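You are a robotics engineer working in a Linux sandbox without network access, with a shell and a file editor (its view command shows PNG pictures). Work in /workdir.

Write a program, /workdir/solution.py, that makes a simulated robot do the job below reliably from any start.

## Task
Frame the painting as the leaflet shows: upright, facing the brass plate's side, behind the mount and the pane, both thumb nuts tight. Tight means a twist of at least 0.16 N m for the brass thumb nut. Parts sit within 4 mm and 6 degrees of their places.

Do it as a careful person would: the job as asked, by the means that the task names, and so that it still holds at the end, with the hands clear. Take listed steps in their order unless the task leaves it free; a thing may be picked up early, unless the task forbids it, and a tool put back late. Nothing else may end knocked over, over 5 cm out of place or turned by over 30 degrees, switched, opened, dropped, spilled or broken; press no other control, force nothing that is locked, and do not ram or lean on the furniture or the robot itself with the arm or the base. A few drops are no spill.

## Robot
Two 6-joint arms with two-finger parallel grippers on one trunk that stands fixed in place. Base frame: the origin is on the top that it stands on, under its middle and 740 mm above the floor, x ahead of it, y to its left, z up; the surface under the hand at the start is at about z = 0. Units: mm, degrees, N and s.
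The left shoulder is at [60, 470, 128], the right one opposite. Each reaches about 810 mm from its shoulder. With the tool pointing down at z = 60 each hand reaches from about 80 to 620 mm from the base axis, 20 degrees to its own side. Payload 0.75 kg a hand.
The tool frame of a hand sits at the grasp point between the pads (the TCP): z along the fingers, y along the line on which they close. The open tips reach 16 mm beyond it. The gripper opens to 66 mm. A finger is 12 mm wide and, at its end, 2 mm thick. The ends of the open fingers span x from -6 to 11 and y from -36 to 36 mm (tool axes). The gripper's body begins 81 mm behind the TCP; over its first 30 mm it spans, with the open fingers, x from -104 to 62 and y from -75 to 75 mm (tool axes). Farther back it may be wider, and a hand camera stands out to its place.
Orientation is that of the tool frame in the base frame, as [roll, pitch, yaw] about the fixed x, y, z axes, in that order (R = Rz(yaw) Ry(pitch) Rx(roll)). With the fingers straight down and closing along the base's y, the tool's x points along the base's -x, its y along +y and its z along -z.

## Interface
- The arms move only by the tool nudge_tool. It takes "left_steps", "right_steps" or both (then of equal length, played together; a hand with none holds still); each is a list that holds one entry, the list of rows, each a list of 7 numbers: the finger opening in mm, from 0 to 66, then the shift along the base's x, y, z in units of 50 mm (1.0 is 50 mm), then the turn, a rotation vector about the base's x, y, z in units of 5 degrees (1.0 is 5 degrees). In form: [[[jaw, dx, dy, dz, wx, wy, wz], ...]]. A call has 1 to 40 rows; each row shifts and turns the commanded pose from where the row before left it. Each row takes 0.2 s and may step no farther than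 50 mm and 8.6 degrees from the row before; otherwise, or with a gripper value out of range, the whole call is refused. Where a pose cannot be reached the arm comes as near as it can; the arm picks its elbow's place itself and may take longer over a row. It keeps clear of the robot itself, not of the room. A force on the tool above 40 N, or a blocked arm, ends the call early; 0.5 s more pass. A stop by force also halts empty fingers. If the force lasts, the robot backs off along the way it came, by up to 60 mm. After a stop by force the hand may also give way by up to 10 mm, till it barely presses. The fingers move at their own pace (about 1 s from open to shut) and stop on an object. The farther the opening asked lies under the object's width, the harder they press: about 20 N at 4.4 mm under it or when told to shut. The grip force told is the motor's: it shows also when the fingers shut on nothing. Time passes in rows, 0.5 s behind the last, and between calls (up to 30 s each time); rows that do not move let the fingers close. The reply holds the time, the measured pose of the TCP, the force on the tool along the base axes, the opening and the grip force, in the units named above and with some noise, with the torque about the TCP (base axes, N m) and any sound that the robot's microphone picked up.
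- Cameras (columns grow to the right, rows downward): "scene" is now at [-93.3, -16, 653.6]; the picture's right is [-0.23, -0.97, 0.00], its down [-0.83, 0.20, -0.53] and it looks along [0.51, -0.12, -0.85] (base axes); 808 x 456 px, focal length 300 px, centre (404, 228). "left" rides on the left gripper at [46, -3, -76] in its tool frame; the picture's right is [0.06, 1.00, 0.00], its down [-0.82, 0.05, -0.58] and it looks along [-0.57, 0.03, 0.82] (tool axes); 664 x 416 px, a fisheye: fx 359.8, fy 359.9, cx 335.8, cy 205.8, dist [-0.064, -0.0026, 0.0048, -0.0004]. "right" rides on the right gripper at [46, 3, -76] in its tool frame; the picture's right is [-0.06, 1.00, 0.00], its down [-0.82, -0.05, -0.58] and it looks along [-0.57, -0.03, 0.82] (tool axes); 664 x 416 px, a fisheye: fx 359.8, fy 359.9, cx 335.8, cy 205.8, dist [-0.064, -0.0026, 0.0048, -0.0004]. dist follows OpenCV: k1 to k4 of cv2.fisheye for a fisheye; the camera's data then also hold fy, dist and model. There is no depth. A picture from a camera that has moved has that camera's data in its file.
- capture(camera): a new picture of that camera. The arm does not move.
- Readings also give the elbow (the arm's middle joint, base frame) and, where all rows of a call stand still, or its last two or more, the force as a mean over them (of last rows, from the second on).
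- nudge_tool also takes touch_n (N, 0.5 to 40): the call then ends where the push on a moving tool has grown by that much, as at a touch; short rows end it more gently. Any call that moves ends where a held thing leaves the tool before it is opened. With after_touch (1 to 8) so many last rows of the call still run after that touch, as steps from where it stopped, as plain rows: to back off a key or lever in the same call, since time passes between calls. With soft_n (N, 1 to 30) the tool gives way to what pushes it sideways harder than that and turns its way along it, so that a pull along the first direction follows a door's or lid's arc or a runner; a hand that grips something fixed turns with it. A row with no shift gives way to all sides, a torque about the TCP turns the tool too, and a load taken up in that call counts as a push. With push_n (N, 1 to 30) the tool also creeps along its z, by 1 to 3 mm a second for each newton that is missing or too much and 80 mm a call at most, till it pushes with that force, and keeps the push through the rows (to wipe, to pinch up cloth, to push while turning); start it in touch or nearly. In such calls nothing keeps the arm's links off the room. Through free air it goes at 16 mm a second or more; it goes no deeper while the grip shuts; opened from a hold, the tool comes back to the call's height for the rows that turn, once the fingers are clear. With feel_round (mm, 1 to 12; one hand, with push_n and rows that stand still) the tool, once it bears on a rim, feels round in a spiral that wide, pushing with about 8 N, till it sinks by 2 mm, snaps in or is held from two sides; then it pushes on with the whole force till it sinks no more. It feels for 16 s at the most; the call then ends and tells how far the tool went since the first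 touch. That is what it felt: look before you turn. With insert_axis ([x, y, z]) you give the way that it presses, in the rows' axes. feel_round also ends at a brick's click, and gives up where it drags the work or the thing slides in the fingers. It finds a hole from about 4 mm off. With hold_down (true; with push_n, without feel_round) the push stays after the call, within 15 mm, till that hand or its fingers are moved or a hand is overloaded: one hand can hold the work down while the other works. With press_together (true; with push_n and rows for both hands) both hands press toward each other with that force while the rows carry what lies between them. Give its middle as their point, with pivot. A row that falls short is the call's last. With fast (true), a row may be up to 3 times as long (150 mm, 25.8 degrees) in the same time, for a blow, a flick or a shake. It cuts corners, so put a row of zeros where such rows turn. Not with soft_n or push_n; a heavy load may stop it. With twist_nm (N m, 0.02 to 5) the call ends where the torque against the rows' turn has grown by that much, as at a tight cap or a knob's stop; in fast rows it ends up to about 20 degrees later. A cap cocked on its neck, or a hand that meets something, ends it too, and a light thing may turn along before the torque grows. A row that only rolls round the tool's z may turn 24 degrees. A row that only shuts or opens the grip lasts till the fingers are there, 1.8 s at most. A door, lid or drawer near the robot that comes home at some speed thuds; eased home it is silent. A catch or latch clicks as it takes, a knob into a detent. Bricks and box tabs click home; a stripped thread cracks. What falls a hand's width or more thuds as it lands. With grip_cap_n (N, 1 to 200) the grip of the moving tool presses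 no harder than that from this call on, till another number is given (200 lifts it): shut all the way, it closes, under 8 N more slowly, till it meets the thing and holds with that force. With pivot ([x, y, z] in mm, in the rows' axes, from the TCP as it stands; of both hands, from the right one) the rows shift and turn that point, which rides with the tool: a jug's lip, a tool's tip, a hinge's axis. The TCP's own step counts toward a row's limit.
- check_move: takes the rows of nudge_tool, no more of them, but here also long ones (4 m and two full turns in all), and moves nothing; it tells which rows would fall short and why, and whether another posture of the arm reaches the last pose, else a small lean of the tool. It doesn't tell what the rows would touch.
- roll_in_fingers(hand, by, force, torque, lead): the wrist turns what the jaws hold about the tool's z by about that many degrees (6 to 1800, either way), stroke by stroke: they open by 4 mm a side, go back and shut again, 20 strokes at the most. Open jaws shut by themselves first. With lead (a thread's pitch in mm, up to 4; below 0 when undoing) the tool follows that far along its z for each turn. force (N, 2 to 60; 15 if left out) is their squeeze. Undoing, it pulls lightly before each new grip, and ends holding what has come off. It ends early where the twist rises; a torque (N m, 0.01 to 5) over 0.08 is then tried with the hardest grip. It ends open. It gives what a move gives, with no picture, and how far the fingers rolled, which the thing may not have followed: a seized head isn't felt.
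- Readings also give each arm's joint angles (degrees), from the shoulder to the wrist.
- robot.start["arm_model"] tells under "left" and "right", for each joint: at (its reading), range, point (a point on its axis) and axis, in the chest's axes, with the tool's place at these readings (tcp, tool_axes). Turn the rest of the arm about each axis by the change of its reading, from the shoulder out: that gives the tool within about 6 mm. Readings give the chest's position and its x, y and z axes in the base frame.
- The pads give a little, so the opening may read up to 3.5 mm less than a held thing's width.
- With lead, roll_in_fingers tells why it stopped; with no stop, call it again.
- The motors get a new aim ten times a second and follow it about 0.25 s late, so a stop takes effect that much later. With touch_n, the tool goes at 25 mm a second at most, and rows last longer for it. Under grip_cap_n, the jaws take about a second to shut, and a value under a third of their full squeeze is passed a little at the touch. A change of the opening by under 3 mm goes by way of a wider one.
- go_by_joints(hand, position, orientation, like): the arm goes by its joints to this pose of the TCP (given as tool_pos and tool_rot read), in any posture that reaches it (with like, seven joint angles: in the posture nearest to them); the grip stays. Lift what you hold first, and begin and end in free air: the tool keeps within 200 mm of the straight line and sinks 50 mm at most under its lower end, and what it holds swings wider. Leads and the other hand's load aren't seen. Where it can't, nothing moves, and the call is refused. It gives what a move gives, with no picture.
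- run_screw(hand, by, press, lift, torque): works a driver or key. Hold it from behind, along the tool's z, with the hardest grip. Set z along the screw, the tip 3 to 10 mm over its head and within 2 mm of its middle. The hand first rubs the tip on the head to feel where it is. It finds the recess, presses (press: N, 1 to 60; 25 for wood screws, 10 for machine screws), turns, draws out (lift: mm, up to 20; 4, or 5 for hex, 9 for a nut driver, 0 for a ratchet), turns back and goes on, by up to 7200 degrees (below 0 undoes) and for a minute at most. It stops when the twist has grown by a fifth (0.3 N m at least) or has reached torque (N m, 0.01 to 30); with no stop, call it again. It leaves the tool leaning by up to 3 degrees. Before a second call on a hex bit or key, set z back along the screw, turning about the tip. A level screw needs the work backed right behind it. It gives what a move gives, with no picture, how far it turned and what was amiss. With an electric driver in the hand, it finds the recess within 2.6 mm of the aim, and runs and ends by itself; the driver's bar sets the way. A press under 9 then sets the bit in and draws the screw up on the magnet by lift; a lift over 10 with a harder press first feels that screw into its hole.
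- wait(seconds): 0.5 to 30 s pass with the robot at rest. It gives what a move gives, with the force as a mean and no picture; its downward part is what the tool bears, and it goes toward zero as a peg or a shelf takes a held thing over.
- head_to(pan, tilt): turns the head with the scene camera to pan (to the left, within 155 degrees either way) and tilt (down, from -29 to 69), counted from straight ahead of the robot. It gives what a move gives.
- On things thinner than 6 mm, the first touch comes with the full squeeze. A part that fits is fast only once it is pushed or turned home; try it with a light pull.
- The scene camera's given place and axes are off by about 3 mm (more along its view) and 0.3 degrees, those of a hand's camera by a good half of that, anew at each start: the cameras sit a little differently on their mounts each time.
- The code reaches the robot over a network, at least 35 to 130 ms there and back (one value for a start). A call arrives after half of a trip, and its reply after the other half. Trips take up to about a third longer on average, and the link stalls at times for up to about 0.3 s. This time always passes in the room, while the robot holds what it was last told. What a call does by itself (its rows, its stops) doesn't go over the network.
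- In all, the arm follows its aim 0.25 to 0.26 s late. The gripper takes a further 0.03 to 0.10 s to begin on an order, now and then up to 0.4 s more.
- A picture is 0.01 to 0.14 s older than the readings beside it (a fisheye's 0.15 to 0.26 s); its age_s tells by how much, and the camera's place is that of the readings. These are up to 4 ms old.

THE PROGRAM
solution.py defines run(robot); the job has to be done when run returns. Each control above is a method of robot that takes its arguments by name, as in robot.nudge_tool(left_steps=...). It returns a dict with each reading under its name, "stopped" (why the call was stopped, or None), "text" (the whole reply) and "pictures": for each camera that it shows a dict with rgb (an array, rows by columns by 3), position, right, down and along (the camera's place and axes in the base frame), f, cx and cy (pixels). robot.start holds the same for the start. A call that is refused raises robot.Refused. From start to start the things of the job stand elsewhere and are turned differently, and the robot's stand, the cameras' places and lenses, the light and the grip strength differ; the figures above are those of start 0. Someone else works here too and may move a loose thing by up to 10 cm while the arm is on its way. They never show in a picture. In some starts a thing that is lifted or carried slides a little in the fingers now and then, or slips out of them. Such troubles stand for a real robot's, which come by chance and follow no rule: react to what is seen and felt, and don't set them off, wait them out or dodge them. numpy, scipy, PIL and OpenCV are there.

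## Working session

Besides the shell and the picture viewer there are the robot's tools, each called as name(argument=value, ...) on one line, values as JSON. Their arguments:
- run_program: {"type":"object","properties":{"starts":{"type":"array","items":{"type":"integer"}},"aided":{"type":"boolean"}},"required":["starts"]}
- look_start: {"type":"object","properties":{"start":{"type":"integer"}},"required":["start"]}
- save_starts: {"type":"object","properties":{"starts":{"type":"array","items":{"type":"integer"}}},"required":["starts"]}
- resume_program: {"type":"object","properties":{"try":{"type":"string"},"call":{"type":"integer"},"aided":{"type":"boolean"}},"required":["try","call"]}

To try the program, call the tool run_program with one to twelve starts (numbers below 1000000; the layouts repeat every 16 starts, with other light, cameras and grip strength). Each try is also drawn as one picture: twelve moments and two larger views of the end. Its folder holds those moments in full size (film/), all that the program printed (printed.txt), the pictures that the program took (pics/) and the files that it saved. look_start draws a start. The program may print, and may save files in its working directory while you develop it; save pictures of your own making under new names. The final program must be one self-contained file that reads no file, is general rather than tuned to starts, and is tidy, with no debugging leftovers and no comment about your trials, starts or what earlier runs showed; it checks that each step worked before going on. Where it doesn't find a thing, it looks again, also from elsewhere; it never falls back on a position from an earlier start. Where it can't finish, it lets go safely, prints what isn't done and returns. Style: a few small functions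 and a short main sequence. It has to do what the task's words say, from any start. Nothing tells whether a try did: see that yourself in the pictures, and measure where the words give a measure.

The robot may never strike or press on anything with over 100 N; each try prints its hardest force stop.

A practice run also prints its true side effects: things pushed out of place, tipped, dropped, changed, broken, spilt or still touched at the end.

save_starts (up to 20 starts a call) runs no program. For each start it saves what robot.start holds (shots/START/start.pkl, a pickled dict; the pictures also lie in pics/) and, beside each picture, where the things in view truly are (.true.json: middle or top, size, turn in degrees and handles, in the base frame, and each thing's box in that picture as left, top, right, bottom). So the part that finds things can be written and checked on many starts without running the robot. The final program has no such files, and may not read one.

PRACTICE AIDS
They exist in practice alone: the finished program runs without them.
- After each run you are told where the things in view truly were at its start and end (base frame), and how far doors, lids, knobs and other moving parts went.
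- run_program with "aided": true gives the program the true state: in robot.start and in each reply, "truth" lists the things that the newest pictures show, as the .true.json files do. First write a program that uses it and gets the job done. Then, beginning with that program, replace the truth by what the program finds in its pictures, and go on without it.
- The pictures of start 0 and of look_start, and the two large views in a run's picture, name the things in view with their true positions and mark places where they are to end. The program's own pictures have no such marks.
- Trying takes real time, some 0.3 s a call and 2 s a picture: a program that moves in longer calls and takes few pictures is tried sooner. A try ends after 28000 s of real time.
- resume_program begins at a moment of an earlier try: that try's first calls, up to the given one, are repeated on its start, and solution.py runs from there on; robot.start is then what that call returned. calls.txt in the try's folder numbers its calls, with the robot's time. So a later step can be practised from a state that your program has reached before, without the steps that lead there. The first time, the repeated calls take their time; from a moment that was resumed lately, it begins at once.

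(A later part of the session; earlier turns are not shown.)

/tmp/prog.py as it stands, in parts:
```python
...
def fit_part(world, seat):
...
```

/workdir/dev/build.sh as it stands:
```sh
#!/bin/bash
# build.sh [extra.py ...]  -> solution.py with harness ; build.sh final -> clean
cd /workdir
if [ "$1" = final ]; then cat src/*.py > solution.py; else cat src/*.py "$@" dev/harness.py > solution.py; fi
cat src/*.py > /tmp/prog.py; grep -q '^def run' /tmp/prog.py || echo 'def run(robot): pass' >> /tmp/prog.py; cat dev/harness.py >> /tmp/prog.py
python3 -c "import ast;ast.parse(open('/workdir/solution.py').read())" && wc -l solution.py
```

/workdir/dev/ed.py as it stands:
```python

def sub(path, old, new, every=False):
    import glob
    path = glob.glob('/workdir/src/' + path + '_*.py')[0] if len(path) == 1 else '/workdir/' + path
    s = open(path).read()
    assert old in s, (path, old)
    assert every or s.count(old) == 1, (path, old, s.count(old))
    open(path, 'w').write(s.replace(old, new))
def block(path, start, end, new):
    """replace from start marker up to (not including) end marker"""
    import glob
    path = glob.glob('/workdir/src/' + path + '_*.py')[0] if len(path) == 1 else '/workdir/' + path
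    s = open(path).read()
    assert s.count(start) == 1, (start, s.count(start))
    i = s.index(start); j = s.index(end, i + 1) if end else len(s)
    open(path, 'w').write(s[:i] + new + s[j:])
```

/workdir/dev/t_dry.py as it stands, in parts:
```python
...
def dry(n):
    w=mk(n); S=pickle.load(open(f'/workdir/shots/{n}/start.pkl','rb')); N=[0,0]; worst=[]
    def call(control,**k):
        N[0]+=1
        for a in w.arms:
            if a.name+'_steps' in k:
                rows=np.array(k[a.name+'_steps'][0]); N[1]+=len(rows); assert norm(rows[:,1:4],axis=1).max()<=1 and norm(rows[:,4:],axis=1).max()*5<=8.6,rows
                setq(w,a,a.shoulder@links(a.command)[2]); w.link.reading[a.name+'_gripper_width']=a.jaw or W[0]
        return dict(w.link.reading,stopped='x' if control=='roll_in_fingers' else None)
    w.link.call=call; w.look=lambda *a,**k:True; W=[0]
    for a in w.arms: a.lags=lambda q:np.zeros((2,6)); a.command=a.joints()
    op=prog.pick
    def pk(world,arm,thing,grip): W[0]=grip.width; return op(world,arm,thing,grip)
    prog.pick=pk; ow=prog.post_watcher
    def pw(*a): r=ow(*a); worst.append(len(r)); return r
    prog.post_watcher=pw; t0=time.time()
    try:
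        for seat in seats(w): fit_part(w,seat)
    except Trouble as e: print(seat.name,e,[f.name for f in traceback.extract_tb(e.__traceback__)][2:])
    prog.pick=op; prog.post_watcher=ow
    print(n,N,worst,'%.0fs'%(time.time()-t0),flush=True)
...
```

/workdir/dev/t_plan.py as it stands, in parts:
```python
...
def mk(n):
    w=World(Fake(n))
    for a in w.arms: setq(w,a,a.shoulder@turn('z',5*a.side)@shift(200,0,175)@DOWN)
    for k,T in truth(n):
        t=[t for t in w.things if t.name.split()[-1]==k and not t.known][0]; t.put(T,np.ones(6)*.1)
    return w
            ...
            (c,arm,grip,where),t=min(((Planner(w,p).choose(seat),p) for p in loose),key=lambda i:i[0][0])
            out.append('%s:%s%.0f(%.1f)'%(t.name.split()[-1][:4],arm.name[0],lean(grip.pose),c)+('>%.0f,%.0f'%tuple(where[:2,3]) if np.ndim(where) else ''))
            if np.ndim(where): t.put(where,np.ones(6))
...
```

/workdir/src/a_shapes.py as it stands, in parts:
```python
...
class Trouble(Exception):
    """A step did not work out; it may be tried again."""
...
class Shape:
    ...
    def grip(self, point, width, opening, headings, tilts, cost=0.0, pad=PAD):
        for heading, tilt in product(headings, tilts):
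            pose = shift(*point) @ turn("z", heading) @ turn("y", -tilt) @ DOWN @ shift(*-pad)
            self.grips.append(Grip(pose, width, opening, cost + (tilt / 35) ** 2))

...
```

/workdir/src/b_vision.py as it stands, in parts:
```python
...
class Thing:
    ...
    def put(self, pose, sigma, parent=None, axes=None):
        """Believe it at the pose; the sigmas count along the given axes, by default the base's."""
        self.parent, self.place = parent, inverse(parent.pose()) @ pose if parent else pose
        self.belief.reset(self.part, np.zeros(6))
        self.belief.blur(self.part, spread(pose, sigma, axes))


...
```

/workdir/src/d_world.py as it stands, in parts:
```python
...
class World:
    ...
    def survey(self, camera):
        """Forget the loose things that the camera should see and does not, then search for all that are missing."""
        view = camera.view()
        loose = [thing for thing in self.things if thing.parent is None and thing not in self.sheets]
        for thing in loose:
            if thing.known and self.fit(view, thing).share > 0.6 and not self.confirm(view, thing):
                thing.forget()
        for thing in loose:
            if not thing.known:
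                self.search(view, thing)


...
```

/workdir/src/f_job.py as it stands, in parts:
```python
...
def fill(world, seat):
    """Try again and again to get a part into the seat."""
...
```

```bash
cd /workdir/dev && python3 - <<'EOF'
from ed import *
sub('dev/t_plan.py',"t.name.split()[-1]==k and not t.known][0]; t.put(T,np.ones(6)*.1)","t.name.split()[-1]==k and (not t.known or t in w.sheets)][0]\n        if t not in w.sheets: t.put(T,np.ones(6)*.1)")
sub('dev/t_plan.py',"            out.append('%s:","            if arm is None: raise Trouble('NONE '+seat.name)\n            out.append('%s:")
sub('dev/t_dry.py',"w.link.call=call; w.look=lambda *a,**k:True; W=[0]","w.link.call=call; w.look=lambda *a,**k:[0]; w.track=w.confirm=w.search=w.observe=w.survey=lambda *a:True; w.plinth_seen=True; W=[0]")
sub('dev/t_dry.py',"a.lags=lambda q:np.zeros((2,6));","a.lag=lambda q,d:np.zeros(6);")
sub('dev/t_dry.py',"stopped='x' if control=='roll_in_fingers' else None","stopped='torque' if 'twist_nm' in k else None")
sub('dev/t_dry.py',"*5<=8.6,rows","*5<=(8.6 if rows[:,1:4].any() else 24),rows")
sub('dev/t_dry.py',"def pk(world,arm,thing,grip): W[0]=grip.width; return op(world,arm,thing,grip)","def pk(world,arm,thing,grip,r): W[0]=grip.width; return op(world,arm,thing,grip,r)")
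sub('dev/t_dry.py',"fit_part(w,seat)","seat.holds=lambda t:True; fill(w,seat)")
sub('d','''        loose = [thing for thing in self.things if thing.parent is None and thing not in self.sheets]
''','''        bases = [sheet.parent for sheet in self.sheets]
        loose = [thing for thing in self.things
                 if thing in bases or thing.shape.tints and thing.parent is None and thing not in self.sheets]
''')
EOF
cd .. && dev/build.sh && cd dev && (python3 t_plan.py 0 1 2 3 4 5 6 7 > /tmp/a.txt & python3 t_plan.py 8 9 10 11 12 13 14 15 > /tmp/b.txt; wait; cat /tmp/a.txt /tmp/b.txt); (python3 t_dry.py 0 1 2 3 4 5 6 7 > /tmp/a.txt & python3 t_dry.py 8 9 10 11 12 13 14 15 > /tmp/b.txt; wait; cat /tmp/a.txt /tmp/b.txt | uniq | cut -c1-200)
```

```text
1696 solution.py
0 14s side:r10(0.8) side:r0(3.4)>170,20 side:l10(0.5) pain:l10(0.8) moun:l10(1.5) pane:l10(1.2) rail:r20(1.9) nut:r0(2.0) nut:r0(6.2)>130,-20 nut:l0(1.7)
1 24s side:r20(1.1) side:l10(0.7) pain:l0(0.7) moun:l0(1.3) pane:l0(1.1) rail:l0(1.0) nut:r0(7.0)>130,-20 nut:l0(2.6) nut:r0(6.1)>130,-20 nut:l0(1.7)
2 9s side:r10(0.6) side:r28(1.3) pain:l28(2.4) moun:l28(3.1) pane:l28(2.0) rail:r0(1.0) nut:r0(1.7) nut:r0(6.6)>130,20 nut:l0(2.0)
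3 11s side:r10(0.6) side:r28(1.4) pain:l10(0.9) moun:l10(1.5) pane:l10(1.2) rail:r10(1.2) nut:r0(1.8) nut:r20(6.8)>130,60 nut:l0(1.7)
4 23s side:l28(1.9) side:r0(3.3)>170,-20 side:l10(0.5) pain:l0(0.7) moun:l0(1.3) pane:l0(1.1) rail:r36(2.5) nut:r0(7.0)>130,-20 nut:l0(2.6) nut:r0(6.2)>130,-20 nut:l0(1.7)
5 20s side:l20(1.0) side:l10(0.6) pain:l0(0.7) moun:l0(1.3) pane:l0(1.1) rail:r36(2.5) nut:r0(7.0)>130,-20 nut:l0(2.6) nut:r0(6.1)>130,-20 nut:l0(1.7)
6 10s side:l10(0.7) side:l10(0.6) pain:l0(0.6) moun:l0(1.2) pane:l0(1.0) rail:r28(2.3) nut:r0(2.6) nut:r0(6.2)>130,-20 nut:l0(1.7)
7 21s side:l20(1.0) side:l10(1.4) pain:l0(0.7) moun:l0(1.3) pane:l0(1.1) rail:r36(2.6) nut:r0(7.0)>130,20 nut:l0(2.6) nut:r0(6.1)>130,-20 nut:l0(1.7)
8 14s side:r10(0.6) side:r28(1.6) pain:l10(0.9) moun:l10(1.5) pane:l10(1.2) rail:r10(1.2) nut:r0(1.8) nut:r20(6.8)>130,60 nut:l0(1.7)
9 11s side:r10(0.6) side:r28(1.5) pain:l10(0.9) moun:l10(1.6) pane:l10(1.3) rail:r10(1.2) nut:r0(1.7) nut:r20(6.8)>130,60 nut:l0(1.7)
10 22s side:l28(1.1) side:l28(2.3) pain:l0(0.7) moun:l0(1.3) pane:l0(1.1) rail:l10(1.6) nut:r0(7.0)>130,-20 nut:l0(2.6) nut:r0(6.1)>130,-20 nut:l0(1.7)
11 9s side:r0(0.8) side:r28(1.2) pain:l28(2.4) moun:l28(3.1) pane:l28(2.0) rail:r0(1.0) nut:r0(1.7) nut:r0(6.6)>130,-20 nut:l0(2.0)
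12 9s side:r10(0.5) side:r28(1.4) pain:l10(0.9) moun:l10(1.6) pane:l10(1.3) rail:r10(1.2) nut:r0(1.7) nut:r0(6.2)>130,-20 nut:l0(1.7)
13 10s side:r10(0.6) side:r36(3.5) pain:l0(0.7) moun:l0(1.3) pane:l0(1.1) rail:r10(1.5) nut:r0(1.7) nut:r0(6.8)>130,20 nut:l0(2.0)
14 13s side:r0(0.6) side:r0(3.4)>170,20 side:l10(0.6) pain:l10(0.9) moun:l10(1.6) pane:l10(1.3) rail:r10(1.2) nut:r0(1.7) nut:r20(6.9)>130,60 nut:l0(1.7)
15 9s side:r10(0.6) side:r28(1.5) pain:l10(0.9) moun:l10(1.6) pane:l10(1.3) rail:r10(1.2) nut:r0(1.7) nut:r0(6.3)>130,-20 nut:l0(1.7)
0 [175, 2118] [1, 1, 1, 1, 1, 1, 1, 1] 18s
1 [173, 2130] [1, 1, 1, 1, 1, 1, 1, 1] 28s
2 [162, 1966] [1, 1, 1, 1, 1, 1, 1, 1] 14s
3 [162, 1983] [1, 1, 1, 1, 1, 1, 1, 1] 16s
4 [187, 2260] [1, 1, 1, 1, 1, 1, 1, 1] 29s
5 [173, 2160] [1, 1, 1, 1, 1, 1, 1, 1] 26s
6 [162, 1957] [1, 1, 1, 1, 1, 1, 1, 1] 15s
7 [173, 2117] [1, 1, 1, 1, 1, 1, 1, 1] 26s
8 [163, 1964] [1, 1, 1, 1, 1, 1, 1, 1] 19s
9 [162, 1943] [1, 1, 1, 1, 1, 1, 1, 1] 16s
10 [173, 2126] [1, 1, 1, 1, 1, 1, 1, 1] 27s
11 [163, 1973] [1, 1, 1, 1, 1, 1, 1, 1] 14s
12 [162, 1940] [1, 1, 1, 1, 1, 1, 1, 1] 14s
13 [163, 2018] [1, 1, 1, 1, 1, 1, 1, 1] 17s
14 [173, 2070] [1, 1, 1, 1, 1, 1, 1, 1] 18s
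15 [161, 1946] [1, 1, 1, 1, 1, 1, 1, 1] 14s
```

run_program(starts=[16,17,18,20,24,26,27,29], aided=true)

```text
start 16: the program ran to its end; ended at 1047 s after 515 calls; force stops 0; side effects: none; picture: runs/012_start16/film.png
truly, at the start (base frame, mm): grooved frame side middle [234.0, -77.0, 52.0], turned 4.0 degrees; grooved frame side middle [134.0, -86.0, 52.0], turned 125.0 degrees; wheat field painting middle [362.0, 295.0, 65.0], turned -112.0 degrees; cream window mount middle [464.0, 254.0, 65.0], turned -112.0 degrees; clear pane middle [413.0, 274.0, 65.0], turned -112.0 degrees; frame top rail middle [257.0, -374.0, 11.0], turned -5.0 degrees; brass thumb nut middle [165.0, -209.0, 11.0], turned -72.0 degrees; brass thumb nut middle [366.0, -454.0, 11.0], turned 168.0 degrees; slate plinth middle [330.0, 50.0, 83.0], turned -90.0 degrees; slotted block middle [413.0, 274.0, 15.0], turned -112.0 degrees; leaflet middle [597.0, -237.0, 133.0], turned -98.0 degrees
truly, at the end (base frame, mm): grooved frame side middle [309.0, 119.0, 88.0], turned 83.0 degrees; grooved frame side middle [287.0, -44.0, 88.0], turned -98.0 degrees; wheat field painting middle [307.0, 37.0, 87.0], turned -98.0 degrees; cream window mount middle [298.0, 37.0, 87.0], turned -98.0 degrees; clear pane middle [288.0, 38.0, 87.0], turned -98.0 degrees; frame top rail middle [298.0, 38.0, 145.0], turned -98.0 degrees; brass thumb nut middle [309.0, 122.0, 166.0], turned -175.0 degrees; brass thumb nut middle [287.0, -48.0, 166.0], turned -101.0 degrees; slotted block middle [412.0, 275.0, 15.0], turned -112.0 degrees
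calls 515 cpu 92 troubles 0

start 17: the program ran to its end; ended at 1791 s after 949 calls; force stops 0; side effects: none; picture: runs/012_start17/film.png
truly, at the start (base frame, mm): grooved frame side middle [160.0, -70.0, 52.0], turned 175.0 degrees; grooved frame side middle [278.0, -171.0, 52.0], turned 43.0 degrees; wheat field painting middle [266.0, 307.0, 65.0], turned -67.0 degrees; cream window mount middle [367.0, 350.0, 65.0], turned -67.0 degrees; clear pane middle [317.0, 329.0, 65.0], turned -67.0 degrees; frame top rail middle [179.0, 80.0, 11.0], turned -105.0 degrees; brass thumb nut middle [275.0, -288.0, 11.0], turned -116.0 degrees; brass thumb nut middle [360.0, -423.0, 11.0], turned -131.0 degrees; slate plinth middle [330.0, 100.0, 83.0], turned -90.0 degrees; slotted block middle [317.0, 329.0, 15.0], turned -67.0 degrees; leaflet middle [546.0, -280.0, 133.0], turned -106.0 degrees
truly, at the end (base frame, mm): grooved frame side middle [329.0, 180.0, 88.0], turned 88.0 degrees; grooved frame side middle [324.0, 15.0, 88.0], turned -93.0 degrees; wheat field painting middle [336.0, 97.0, 87.0], turned -92.0 degrees; cream window mount middle [327.0, 98.0, 87.0], turned -92.0 degrees; clear pane middle [317.0, 98.0, 87.0], turned -92.0 degrees; frame top rail middle [326.0, 97.0, 146.0], turned -92.0 degrees; brass thumb nut middle [131.0, 94.0, 11.0], turned -119.0 degrees; brass thumb nut middle [324.0, 10.0, 166.0], turned -40.0 degrees; slotted block middle [317.0, 329.0, 15.0], turned -67.0 degrees; leaflet middle [546.0, -280.0, 133.0], turned -106.0 degrees
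mount: the mount is not where it was; trying again
mount: the mount is not where it was; trying again
mount: the mount is not where it was; trying again
mount: the mount is not where it was; trying again
mount: the mount is not where it was; trying again
mount: the mount is not where it was; trying again
right thumb nut: the thumb nut does not get tight; trying again
right thumb nut: the right arm was stopped: stopped in row 5 (right hand): the held thing left the tool; the commanded pose is now the measured one; trying again
right thumb nut: the thumb nut does not enter; trying again
right thumb nut: the thumb nut does not enter; trying again
right thumb nut: the thumb nut does not enter; trying again
right thumb nut: the thumb nut does not enter; trying again
Giving up: the right thumb nut does not go in. Not done: right thumb nut, left thumb nut.
calls 949 cpu 205 troubles 13

start 18: the program ran to its end; ended at 901 s after 481 calls; force stops 0; side effects: none; picture: runs/012_start18/film.png
truly, at the start (base frame, mm): grooved frame side middle [284.0, -225.0, 52.0], turned 1.0 degrees; grooved frame side middle [300.0, -342.0, 52.0], turned 12.0 degrees; wheat field painting middle [230.0, 229.0, 65.0], turned -53.0 degrees; cream window mount middle [318.0, 295.0, 65.0], turned -53.0 degrees; clear pane middle [274.0, 262.0, 65.0], turned -53.0 degrees; frame top rail middle [390.0, -292.0, 11.0], turned -76.0 degrees; brass thumb nut middle [182.0, -265.0, 11.0], turned -16.0 degrees; brass thumb nut middle [234.0, -396.0, 11.0], turned -86.0 degrees; slate plinth middle [330.0, -50.0, 83.0], turned -90.0 degrees; slotted block middle [274.0, 262.0, 15.0], turned -53.0 degrees; leaflet middle [603.0, -388.0, 133.0], turned -95.0 degrees
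truly, at the end (base frame, mm): grooved frame side middle [330.0, 6.0, 88.0], turned 90.0 degrees; grooved frame side middle [326.0, -160.0, 88.0], turned -93.0 degrees; wheat field painting middle [338.0, -78.0, 87.0], turned -91.0 degrees; cream window mount middle [328.0, -78.0, 87.0], turned -91.0 degrees; clear pane middle [319.0, -76.0, 87.0], turned -91.0 degrees; frame top rail middle [328.0, -78.0, 145.0], turned -91.0 degrees; brass thumb nut middle [326.0, -163.0, 166.0], turned -82.0 degrees; brass thumb nut middle [234.0, -396.0, 11.0], turned -86.0 degrees; slotted block middle [274.0, 262.0, 15.0], turned -53.0 degrees; leaflet middle [603.0, -388.0, 133.0], turned -95.0 degrees
right thumb nut: the right arm was stopped: stopped in row 36 (right hand): the held thing left the tool; the commanded pose is now the measured one; trying again
right thumb nut: the thumb nut is not where it was; trying again
right thumb nut: the plinth is not where it was; trying again
Giving up: the right arm was stopped: stopped in row 6 (right hand): the held thing left the tool; the commanded pose is now the measured one. Not done: right thumb nut, left thumb nut.
calls 481 cpu 97 troubles 4

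start 20: the program ran to its end; ended at 1362 s after 666 calls; force stops 0; side effects: none; picture: runs/012_start20/film.png
truly, at the start (base frame, mm): grooved frame side middle [334.0, -135.0, 52.0], turned 27.0 degrees; grooved frame side middle [294.0, -72.0, 52.0], turned 1.0 degrees; wheat field painting middle [412.0, 351.0, 65.0], turned -97.0 degrees; cream window mount middle [521.0, 337.0, 65.0], turned -97.0 degrees; clear pane middle [466.0, 344.0, 65.0], turned -97.0 degrees; frame top rail middle [388.0, -320.0, 11.0], turned -57.0 degrees; brass thumb nut middle [387.0, -130.0, 11.0], turned -38.0 degrees; brass thumb nut middle [212.0, -339.0, 11.0], turned 173.0 degrees; slate plinth middle [330.0, 100.0, 83.0], turned -90.0 degrees; slotted block middle [466.0, 344.0, 15.0], turned -97.0 degrees; leaflet middle [589.0, -239.0, 133.0], turned -89.0 degrees
truly, at the end (base frame, mm): grooved frame side middle [312.0, 40.0, 88.0], turned 89.0 degrees; grooved frame side middle [308.0, -124.0, 88.0], turned -92.0 degrees; wheat field painting middle [320.0, -42.0, 87.0], turned -91.0 degrees; cream window mount middle [310.0, -41.0, 87.0], turned -91.0 degrees; clear pane middle [301.0, -42.0, 87.0], turned -91.0 degrees; frame top rail middle [310.0, -43.0, 146.0], turned 89.0 degrees; brass thumb nut middle [308.0, -128.0, 166.0], turned 49.0 degrees; brass thumb nut middle [212.0, -339.0, 11.0], turned 173.0 degrees; slotted block middle [466.0, 344.0, 15.0], turned -97.0 degrees
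mount: the mount is not where it was; trying again
mount: the mount is not where it was; trying again
mount: the mount is not where it was; trying again
mount: the mount is not where it was; trying again
mount: the mount is not where it was; trying again
pane: the pane is not where it was; trying again
pane: the pane is not where it was; trying again
right thumb nut: the right arm was stopped: stopped in row 9 (right hand): the held thing left the tool; the commanded pose is now the measured one; trying again
right thumb nut: the thumb nut does not get tight; trying again
right thumb nut: the right arm was stopped: stopped in row 7 (right hand): the held thing left the tool; the commanded pose is now the measured one; trying again
Giving up: the right arm does not reach. Not done: right thumb nut, left thumb nut.
calls 666 cpu 137 troubles 11

start 24: the program ran to its end; ended at 1055 s after 558 calls; force stops 0; side effects: none; picture: runs/012_start24/film.png
truly, at the start (base frame, mm): grooved frame side middle [95.0, -146.0, 52.0], turned -94.0 degrees; grooved frame side middle [226.0, -182.0, 52.0], turned -17.0 degrees; wheat field painting middle [216.0, 282.0, 65.0], turned -125.0 degrees; cream window mount middle [306.0, 218.0, 65.0], turned -125.0 degrees; clear pane middle [261.0, 250.0, 65.0], turned -125.0 degrees; frame top rail middle [326.0, -267.0, 11.0], turned 80.0 degrees; brass thumb nut middle [151.0, -272.0, 11.0], turned -101.0 degrees; brass thumb nut middle [215.0, -471.0, 11.0], turned 107.0 degrees; slate plinth middle [280.0, 0.0, 83.0], turned -90.0 degrees; slotted block middle [261.0, 250.0, 15.0], turned -125.0 degrees; leaflet middle [518.0, -255.0, 133.0], turned -84.0 degrees
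truly, at the end (base frame, mm): grooved frame side middle [275.0, -81.0, 88.0], turned -95.0 degrees; grooved frame side middle [286.0, 85.0, 88.0], turned 88.0 degrees; wheat field painting middle [290.0, 2.0, 87.0], turned -94.0 degrees; cream window mount middle [280.0, 3.0, 87.0], turned -94.0 degrees; clear pane middle [272.0, 3.0, 87.0], turned -94.0 degrees; frame top rail middle [281.0, 1.0, 145.0], turned 86.0 degrees; brass thumb nut middle [275.0, -84.0, 166.0], turned -173.0 degrees; brass thumb nut middle [286.0, 88.0, 166.0], turned -54.0 degrees; slotted block middle [261.0, 250.0, 15.0], turned -125.0 degrees; leaflet middle [518.0, -255.0, 133.0], turned -84.0 degrees
calls 558 cpu 99 troubles 0

start 26: the program ran to its end; ended at 1562 s after 760 calls; force stops 0; side effects: none; picture: runs/012_start26/film.png
truly, at the start (base frame, mm): grooved frame side middle [377.0, -119.0, 52.0], turned 112.0 degrees; grooved frame side middle [170.0, -140.0, 52.0], turned -90.0 degrees; wheat field painting middle [251.0, 419.0, 65.0], turned -125.0 degrees; cream window mount middle [341.0, 357.0, 65.0], turned -125.0 degrees; clear pane middle [296.0, 388.0, 65.0], turned -125.0 degrees; frame top rail middle [462.0, 37.0, 11.0], turned 85.0 degrees; brass thumb nut middle [370.0, -299.0, 11.0], turned -121.0 degrees; brass thumb nut middle [401.0, -222.0, 11.0], turned -29.0 degrees; slate plinth middle [330.0, 100.0, 83.0], turned -90.0 degrees; slotted block middle [296.0, 388.0, 15.0], turned -125.0 degrees; leaflet middle [611.0, -243.0, 133.0], turned -89.0 degrees
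truly, at the end (base frame, mm): grooved frame side middle [324.0, 133.0, 88.0], turned 88.0 degrees; grooved frame side middle [318.0, -31.0, 88.0], turned -93.0 degrees; wheat field painting middle [331.0, 51.0, 87.0], turned -92.0 degrees; cream window mount middle [321.0, 51.0, 87.0], turned -92.0 degrees; clear pane middle [312.0, 52.0, 87.0], turned -92.0 degrees; frame top rail middle [321.0, 51.0, 146.0], turned 88.0 degrees; brass thumb nut middle [714.0, -13.0, 11.0], turned 90.0 degrees; brass thumb nut middle [318.0, -35.0, 166.0], turned 36.0 degrees; slotted block middle [296.0, 388.0, 15.0], turned -125.0 degrees
right thumb nut: the thumb nut does not get tight; trying again
right thumb nut: the right arm was stopped: stopped in row 5 (right hand): the held thing left the tool; the commanded pose is now the measured one; trying again
right thumb nut: the thumb nut is not seen on its rod; trying again
right thumb nut: the thumb nut is not where it was; trying again
right thumb nut: the thumb nut is not where it was; trying again
right thumb nut: the thumb nut is not where it was; trying again
Giving up: the right thumb nut does not go in. Not done: right thumb nut, left thumb nut.
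calls 760 cpu 179 troubles 7

start 27: the program ran to its end; ended at 1122 s after 552 calls; force stops 0; side effects: none; picture: runs/012_start27/film.png
truly, at the start (base frame, mm): grooved frame side middle [340.0, -267.0, 52.0], turned 174.0 degrees; grooved frame side middle [295.0, -266.0, 52.0], turned 6.0 degrees; wheat field painting middle [312.0, 203.0, 65.0], turned -65.0 degrees; cream window mount middle [411.0, 251.0, 65.0], turned -65.0 degrees; clear pane middle [361.0, 227.0, 65.0], turned -65.0 degrees; frame top rail middle [109.0, -150.0, 11.0], turned -50.0 degrees; brass thumb nut middle [339.0, -359.0, 11.0], turned -83.0 degrees; brass thumb nut middle [201.0, -388.0, 11.0], turned 103.0 degrees; slate plinth middle [330.0, -50.0, 83.0], turned -90.0 degrees; slotted block middle [361.0, 227.0, 15.0], turned -65.0 degrees; leaflet middle [572.0, -319.0, 133.0], turned -81.0 degrees
truly, at the end (base frame, mm): grooved frame side middle [323.0, -126.0, 88.0], turned -91.0 degrees; grooved frame side middle [322.0, 39.0, 88.0], turned 90.0 degrees; wheat field painting middle [332.0, -43.0, 87.0], turned -90.0 degrees; cream window mount middle [323.0, -43.0, 87.0], turned -89.0 degrees; clear pane middle [313.0, -43.0, 87.0], turned -90.0 degrees; frame top rail middle [323.0, -44.0, 145.0], turned -90.0 degrees; brass thumb nut middle [323.0, -130.0, 166.0], turned 65.0 degrees; brass thumb nut middle [322.0, 42.0, 166.0], turned -175.0 degrees; slotted block middle [361.0, 227.0, 15.0], turned -65.0 degrees; leaflet middle [572.0, -319.0, 133.0], turned -81.0 degrees
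left thumb nut: the thumb nut is not where it was; trying again
calls 552 cpu 106 troubles 1

start 29: the program ran to its end; ended at 1163 s after 625 calls; force stops 0; side effects: none; picture: runs/012_start29/film.png
truly, at the start (base frame, mm): grooved frame side middle [143.0, -132.0, 52.0], turned -167.0 degrees; grooved frame side middle [159.0, -237.0, 52.0], turned 113.0 degrees; wheat field painting middle [312.0, 360.0, 65.0], turned -119.0 degrees; cream window mount middle [408.0, 306.0, 65.0], turned -119.0 degrees; clear pane middle [360.0, 333.0, 65.0], turned -119.0 degrees; frame top rail middle [301.0, -187.0, 11.0], turned -78.0 degrees; brass thumb nut middle [285.0, -359.0, 11.0], turned -91.0 degrees; brass thumb nut middle [250.0, -503.0, 11.0], turned 119.0 degrees; slate plinth middle [230.0, 50.0, 83.0], turned -90.0 degrees; slotted block middle [360.0, 333.0, 15.0], turned -119.0 degrees; leaflet middle [510.0, -326.0, 133.0], turned -91.0 degrees
truly, at the end (base frame, mm): grooved frame side middle [223.0, 140.0, 88.0], turned 93.0 degrees; grooved frame side middle [226.0, -25.0, 88.0], turned -90.0 degrees; wheat field painting middle [234.0, 57.0, 87.0], turned -89.0 degrees; cream window mount middle [225.0, 57.0, 87.0], turned -89.0 degrees; clear pane middle [216.0, 57.0, 87.0], turned -89.0 degrees; frame top rail middle [225.0, 57.0, 145.0], turned 91.0 degrees; brass thumb nut middle [226.0, -28.0, 166.0], turned 67.0 degrees; brass thumb nut middle [223.0, 144.0, 166.0], turned 104.0 degrees; slotted block middle [360.0, 333.0, 15.0], turned -119.0 degrees; leaflet middle [510.0, -326.0, 133.0], turned -91.0 degrees
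calls 625 cpu 115 troubles 0
```

```bash
cd /workdir && wc -l src/* && ls runs dev
```

```text
  352 src/a_shapes.py
  342 src/b_vision.py
  256 src/c_robot.py
  134 src/d_world.py
  196 src/e_motion.py
  326 src/f_job.py
 1606 total
dev:
build.sh
cal1.pkl
cal1.py
cal2.py
cal3.py
col.py
dims.py
ed.py
explib.py
explib2.py
fing.py
harness.py
jl.py
kin.py
lag.py
lag2.py
mont.py
nutfit.py
nz.py
off.py
resume.py
show.py
t.py
t_dry.py
t_leaf.py
t_p2.py
t_pane.py
t_plan.py
t_survey.py
t_tint.py
tr.sh
vis0.py
x_noise.py
x_nut.py
x_park.py
x_state.py

runs:
002_start7
003_start7
004_start3
005_start12
005_start14
005_start2
006_start0
006_start1
006_start10
006_start11
006_start2
006_start3
006_start4
006_start5
006_start6
006_start7
006_start8
006_start9
007_start3
007_start6
008_start3
008_start6
009_start3
010_start0
010_start3
010_start6
010_start8
011_start3
012_start16
012_start17
012_start18
012_start20
012_start24
012_start26
012_start27
012_start29
```

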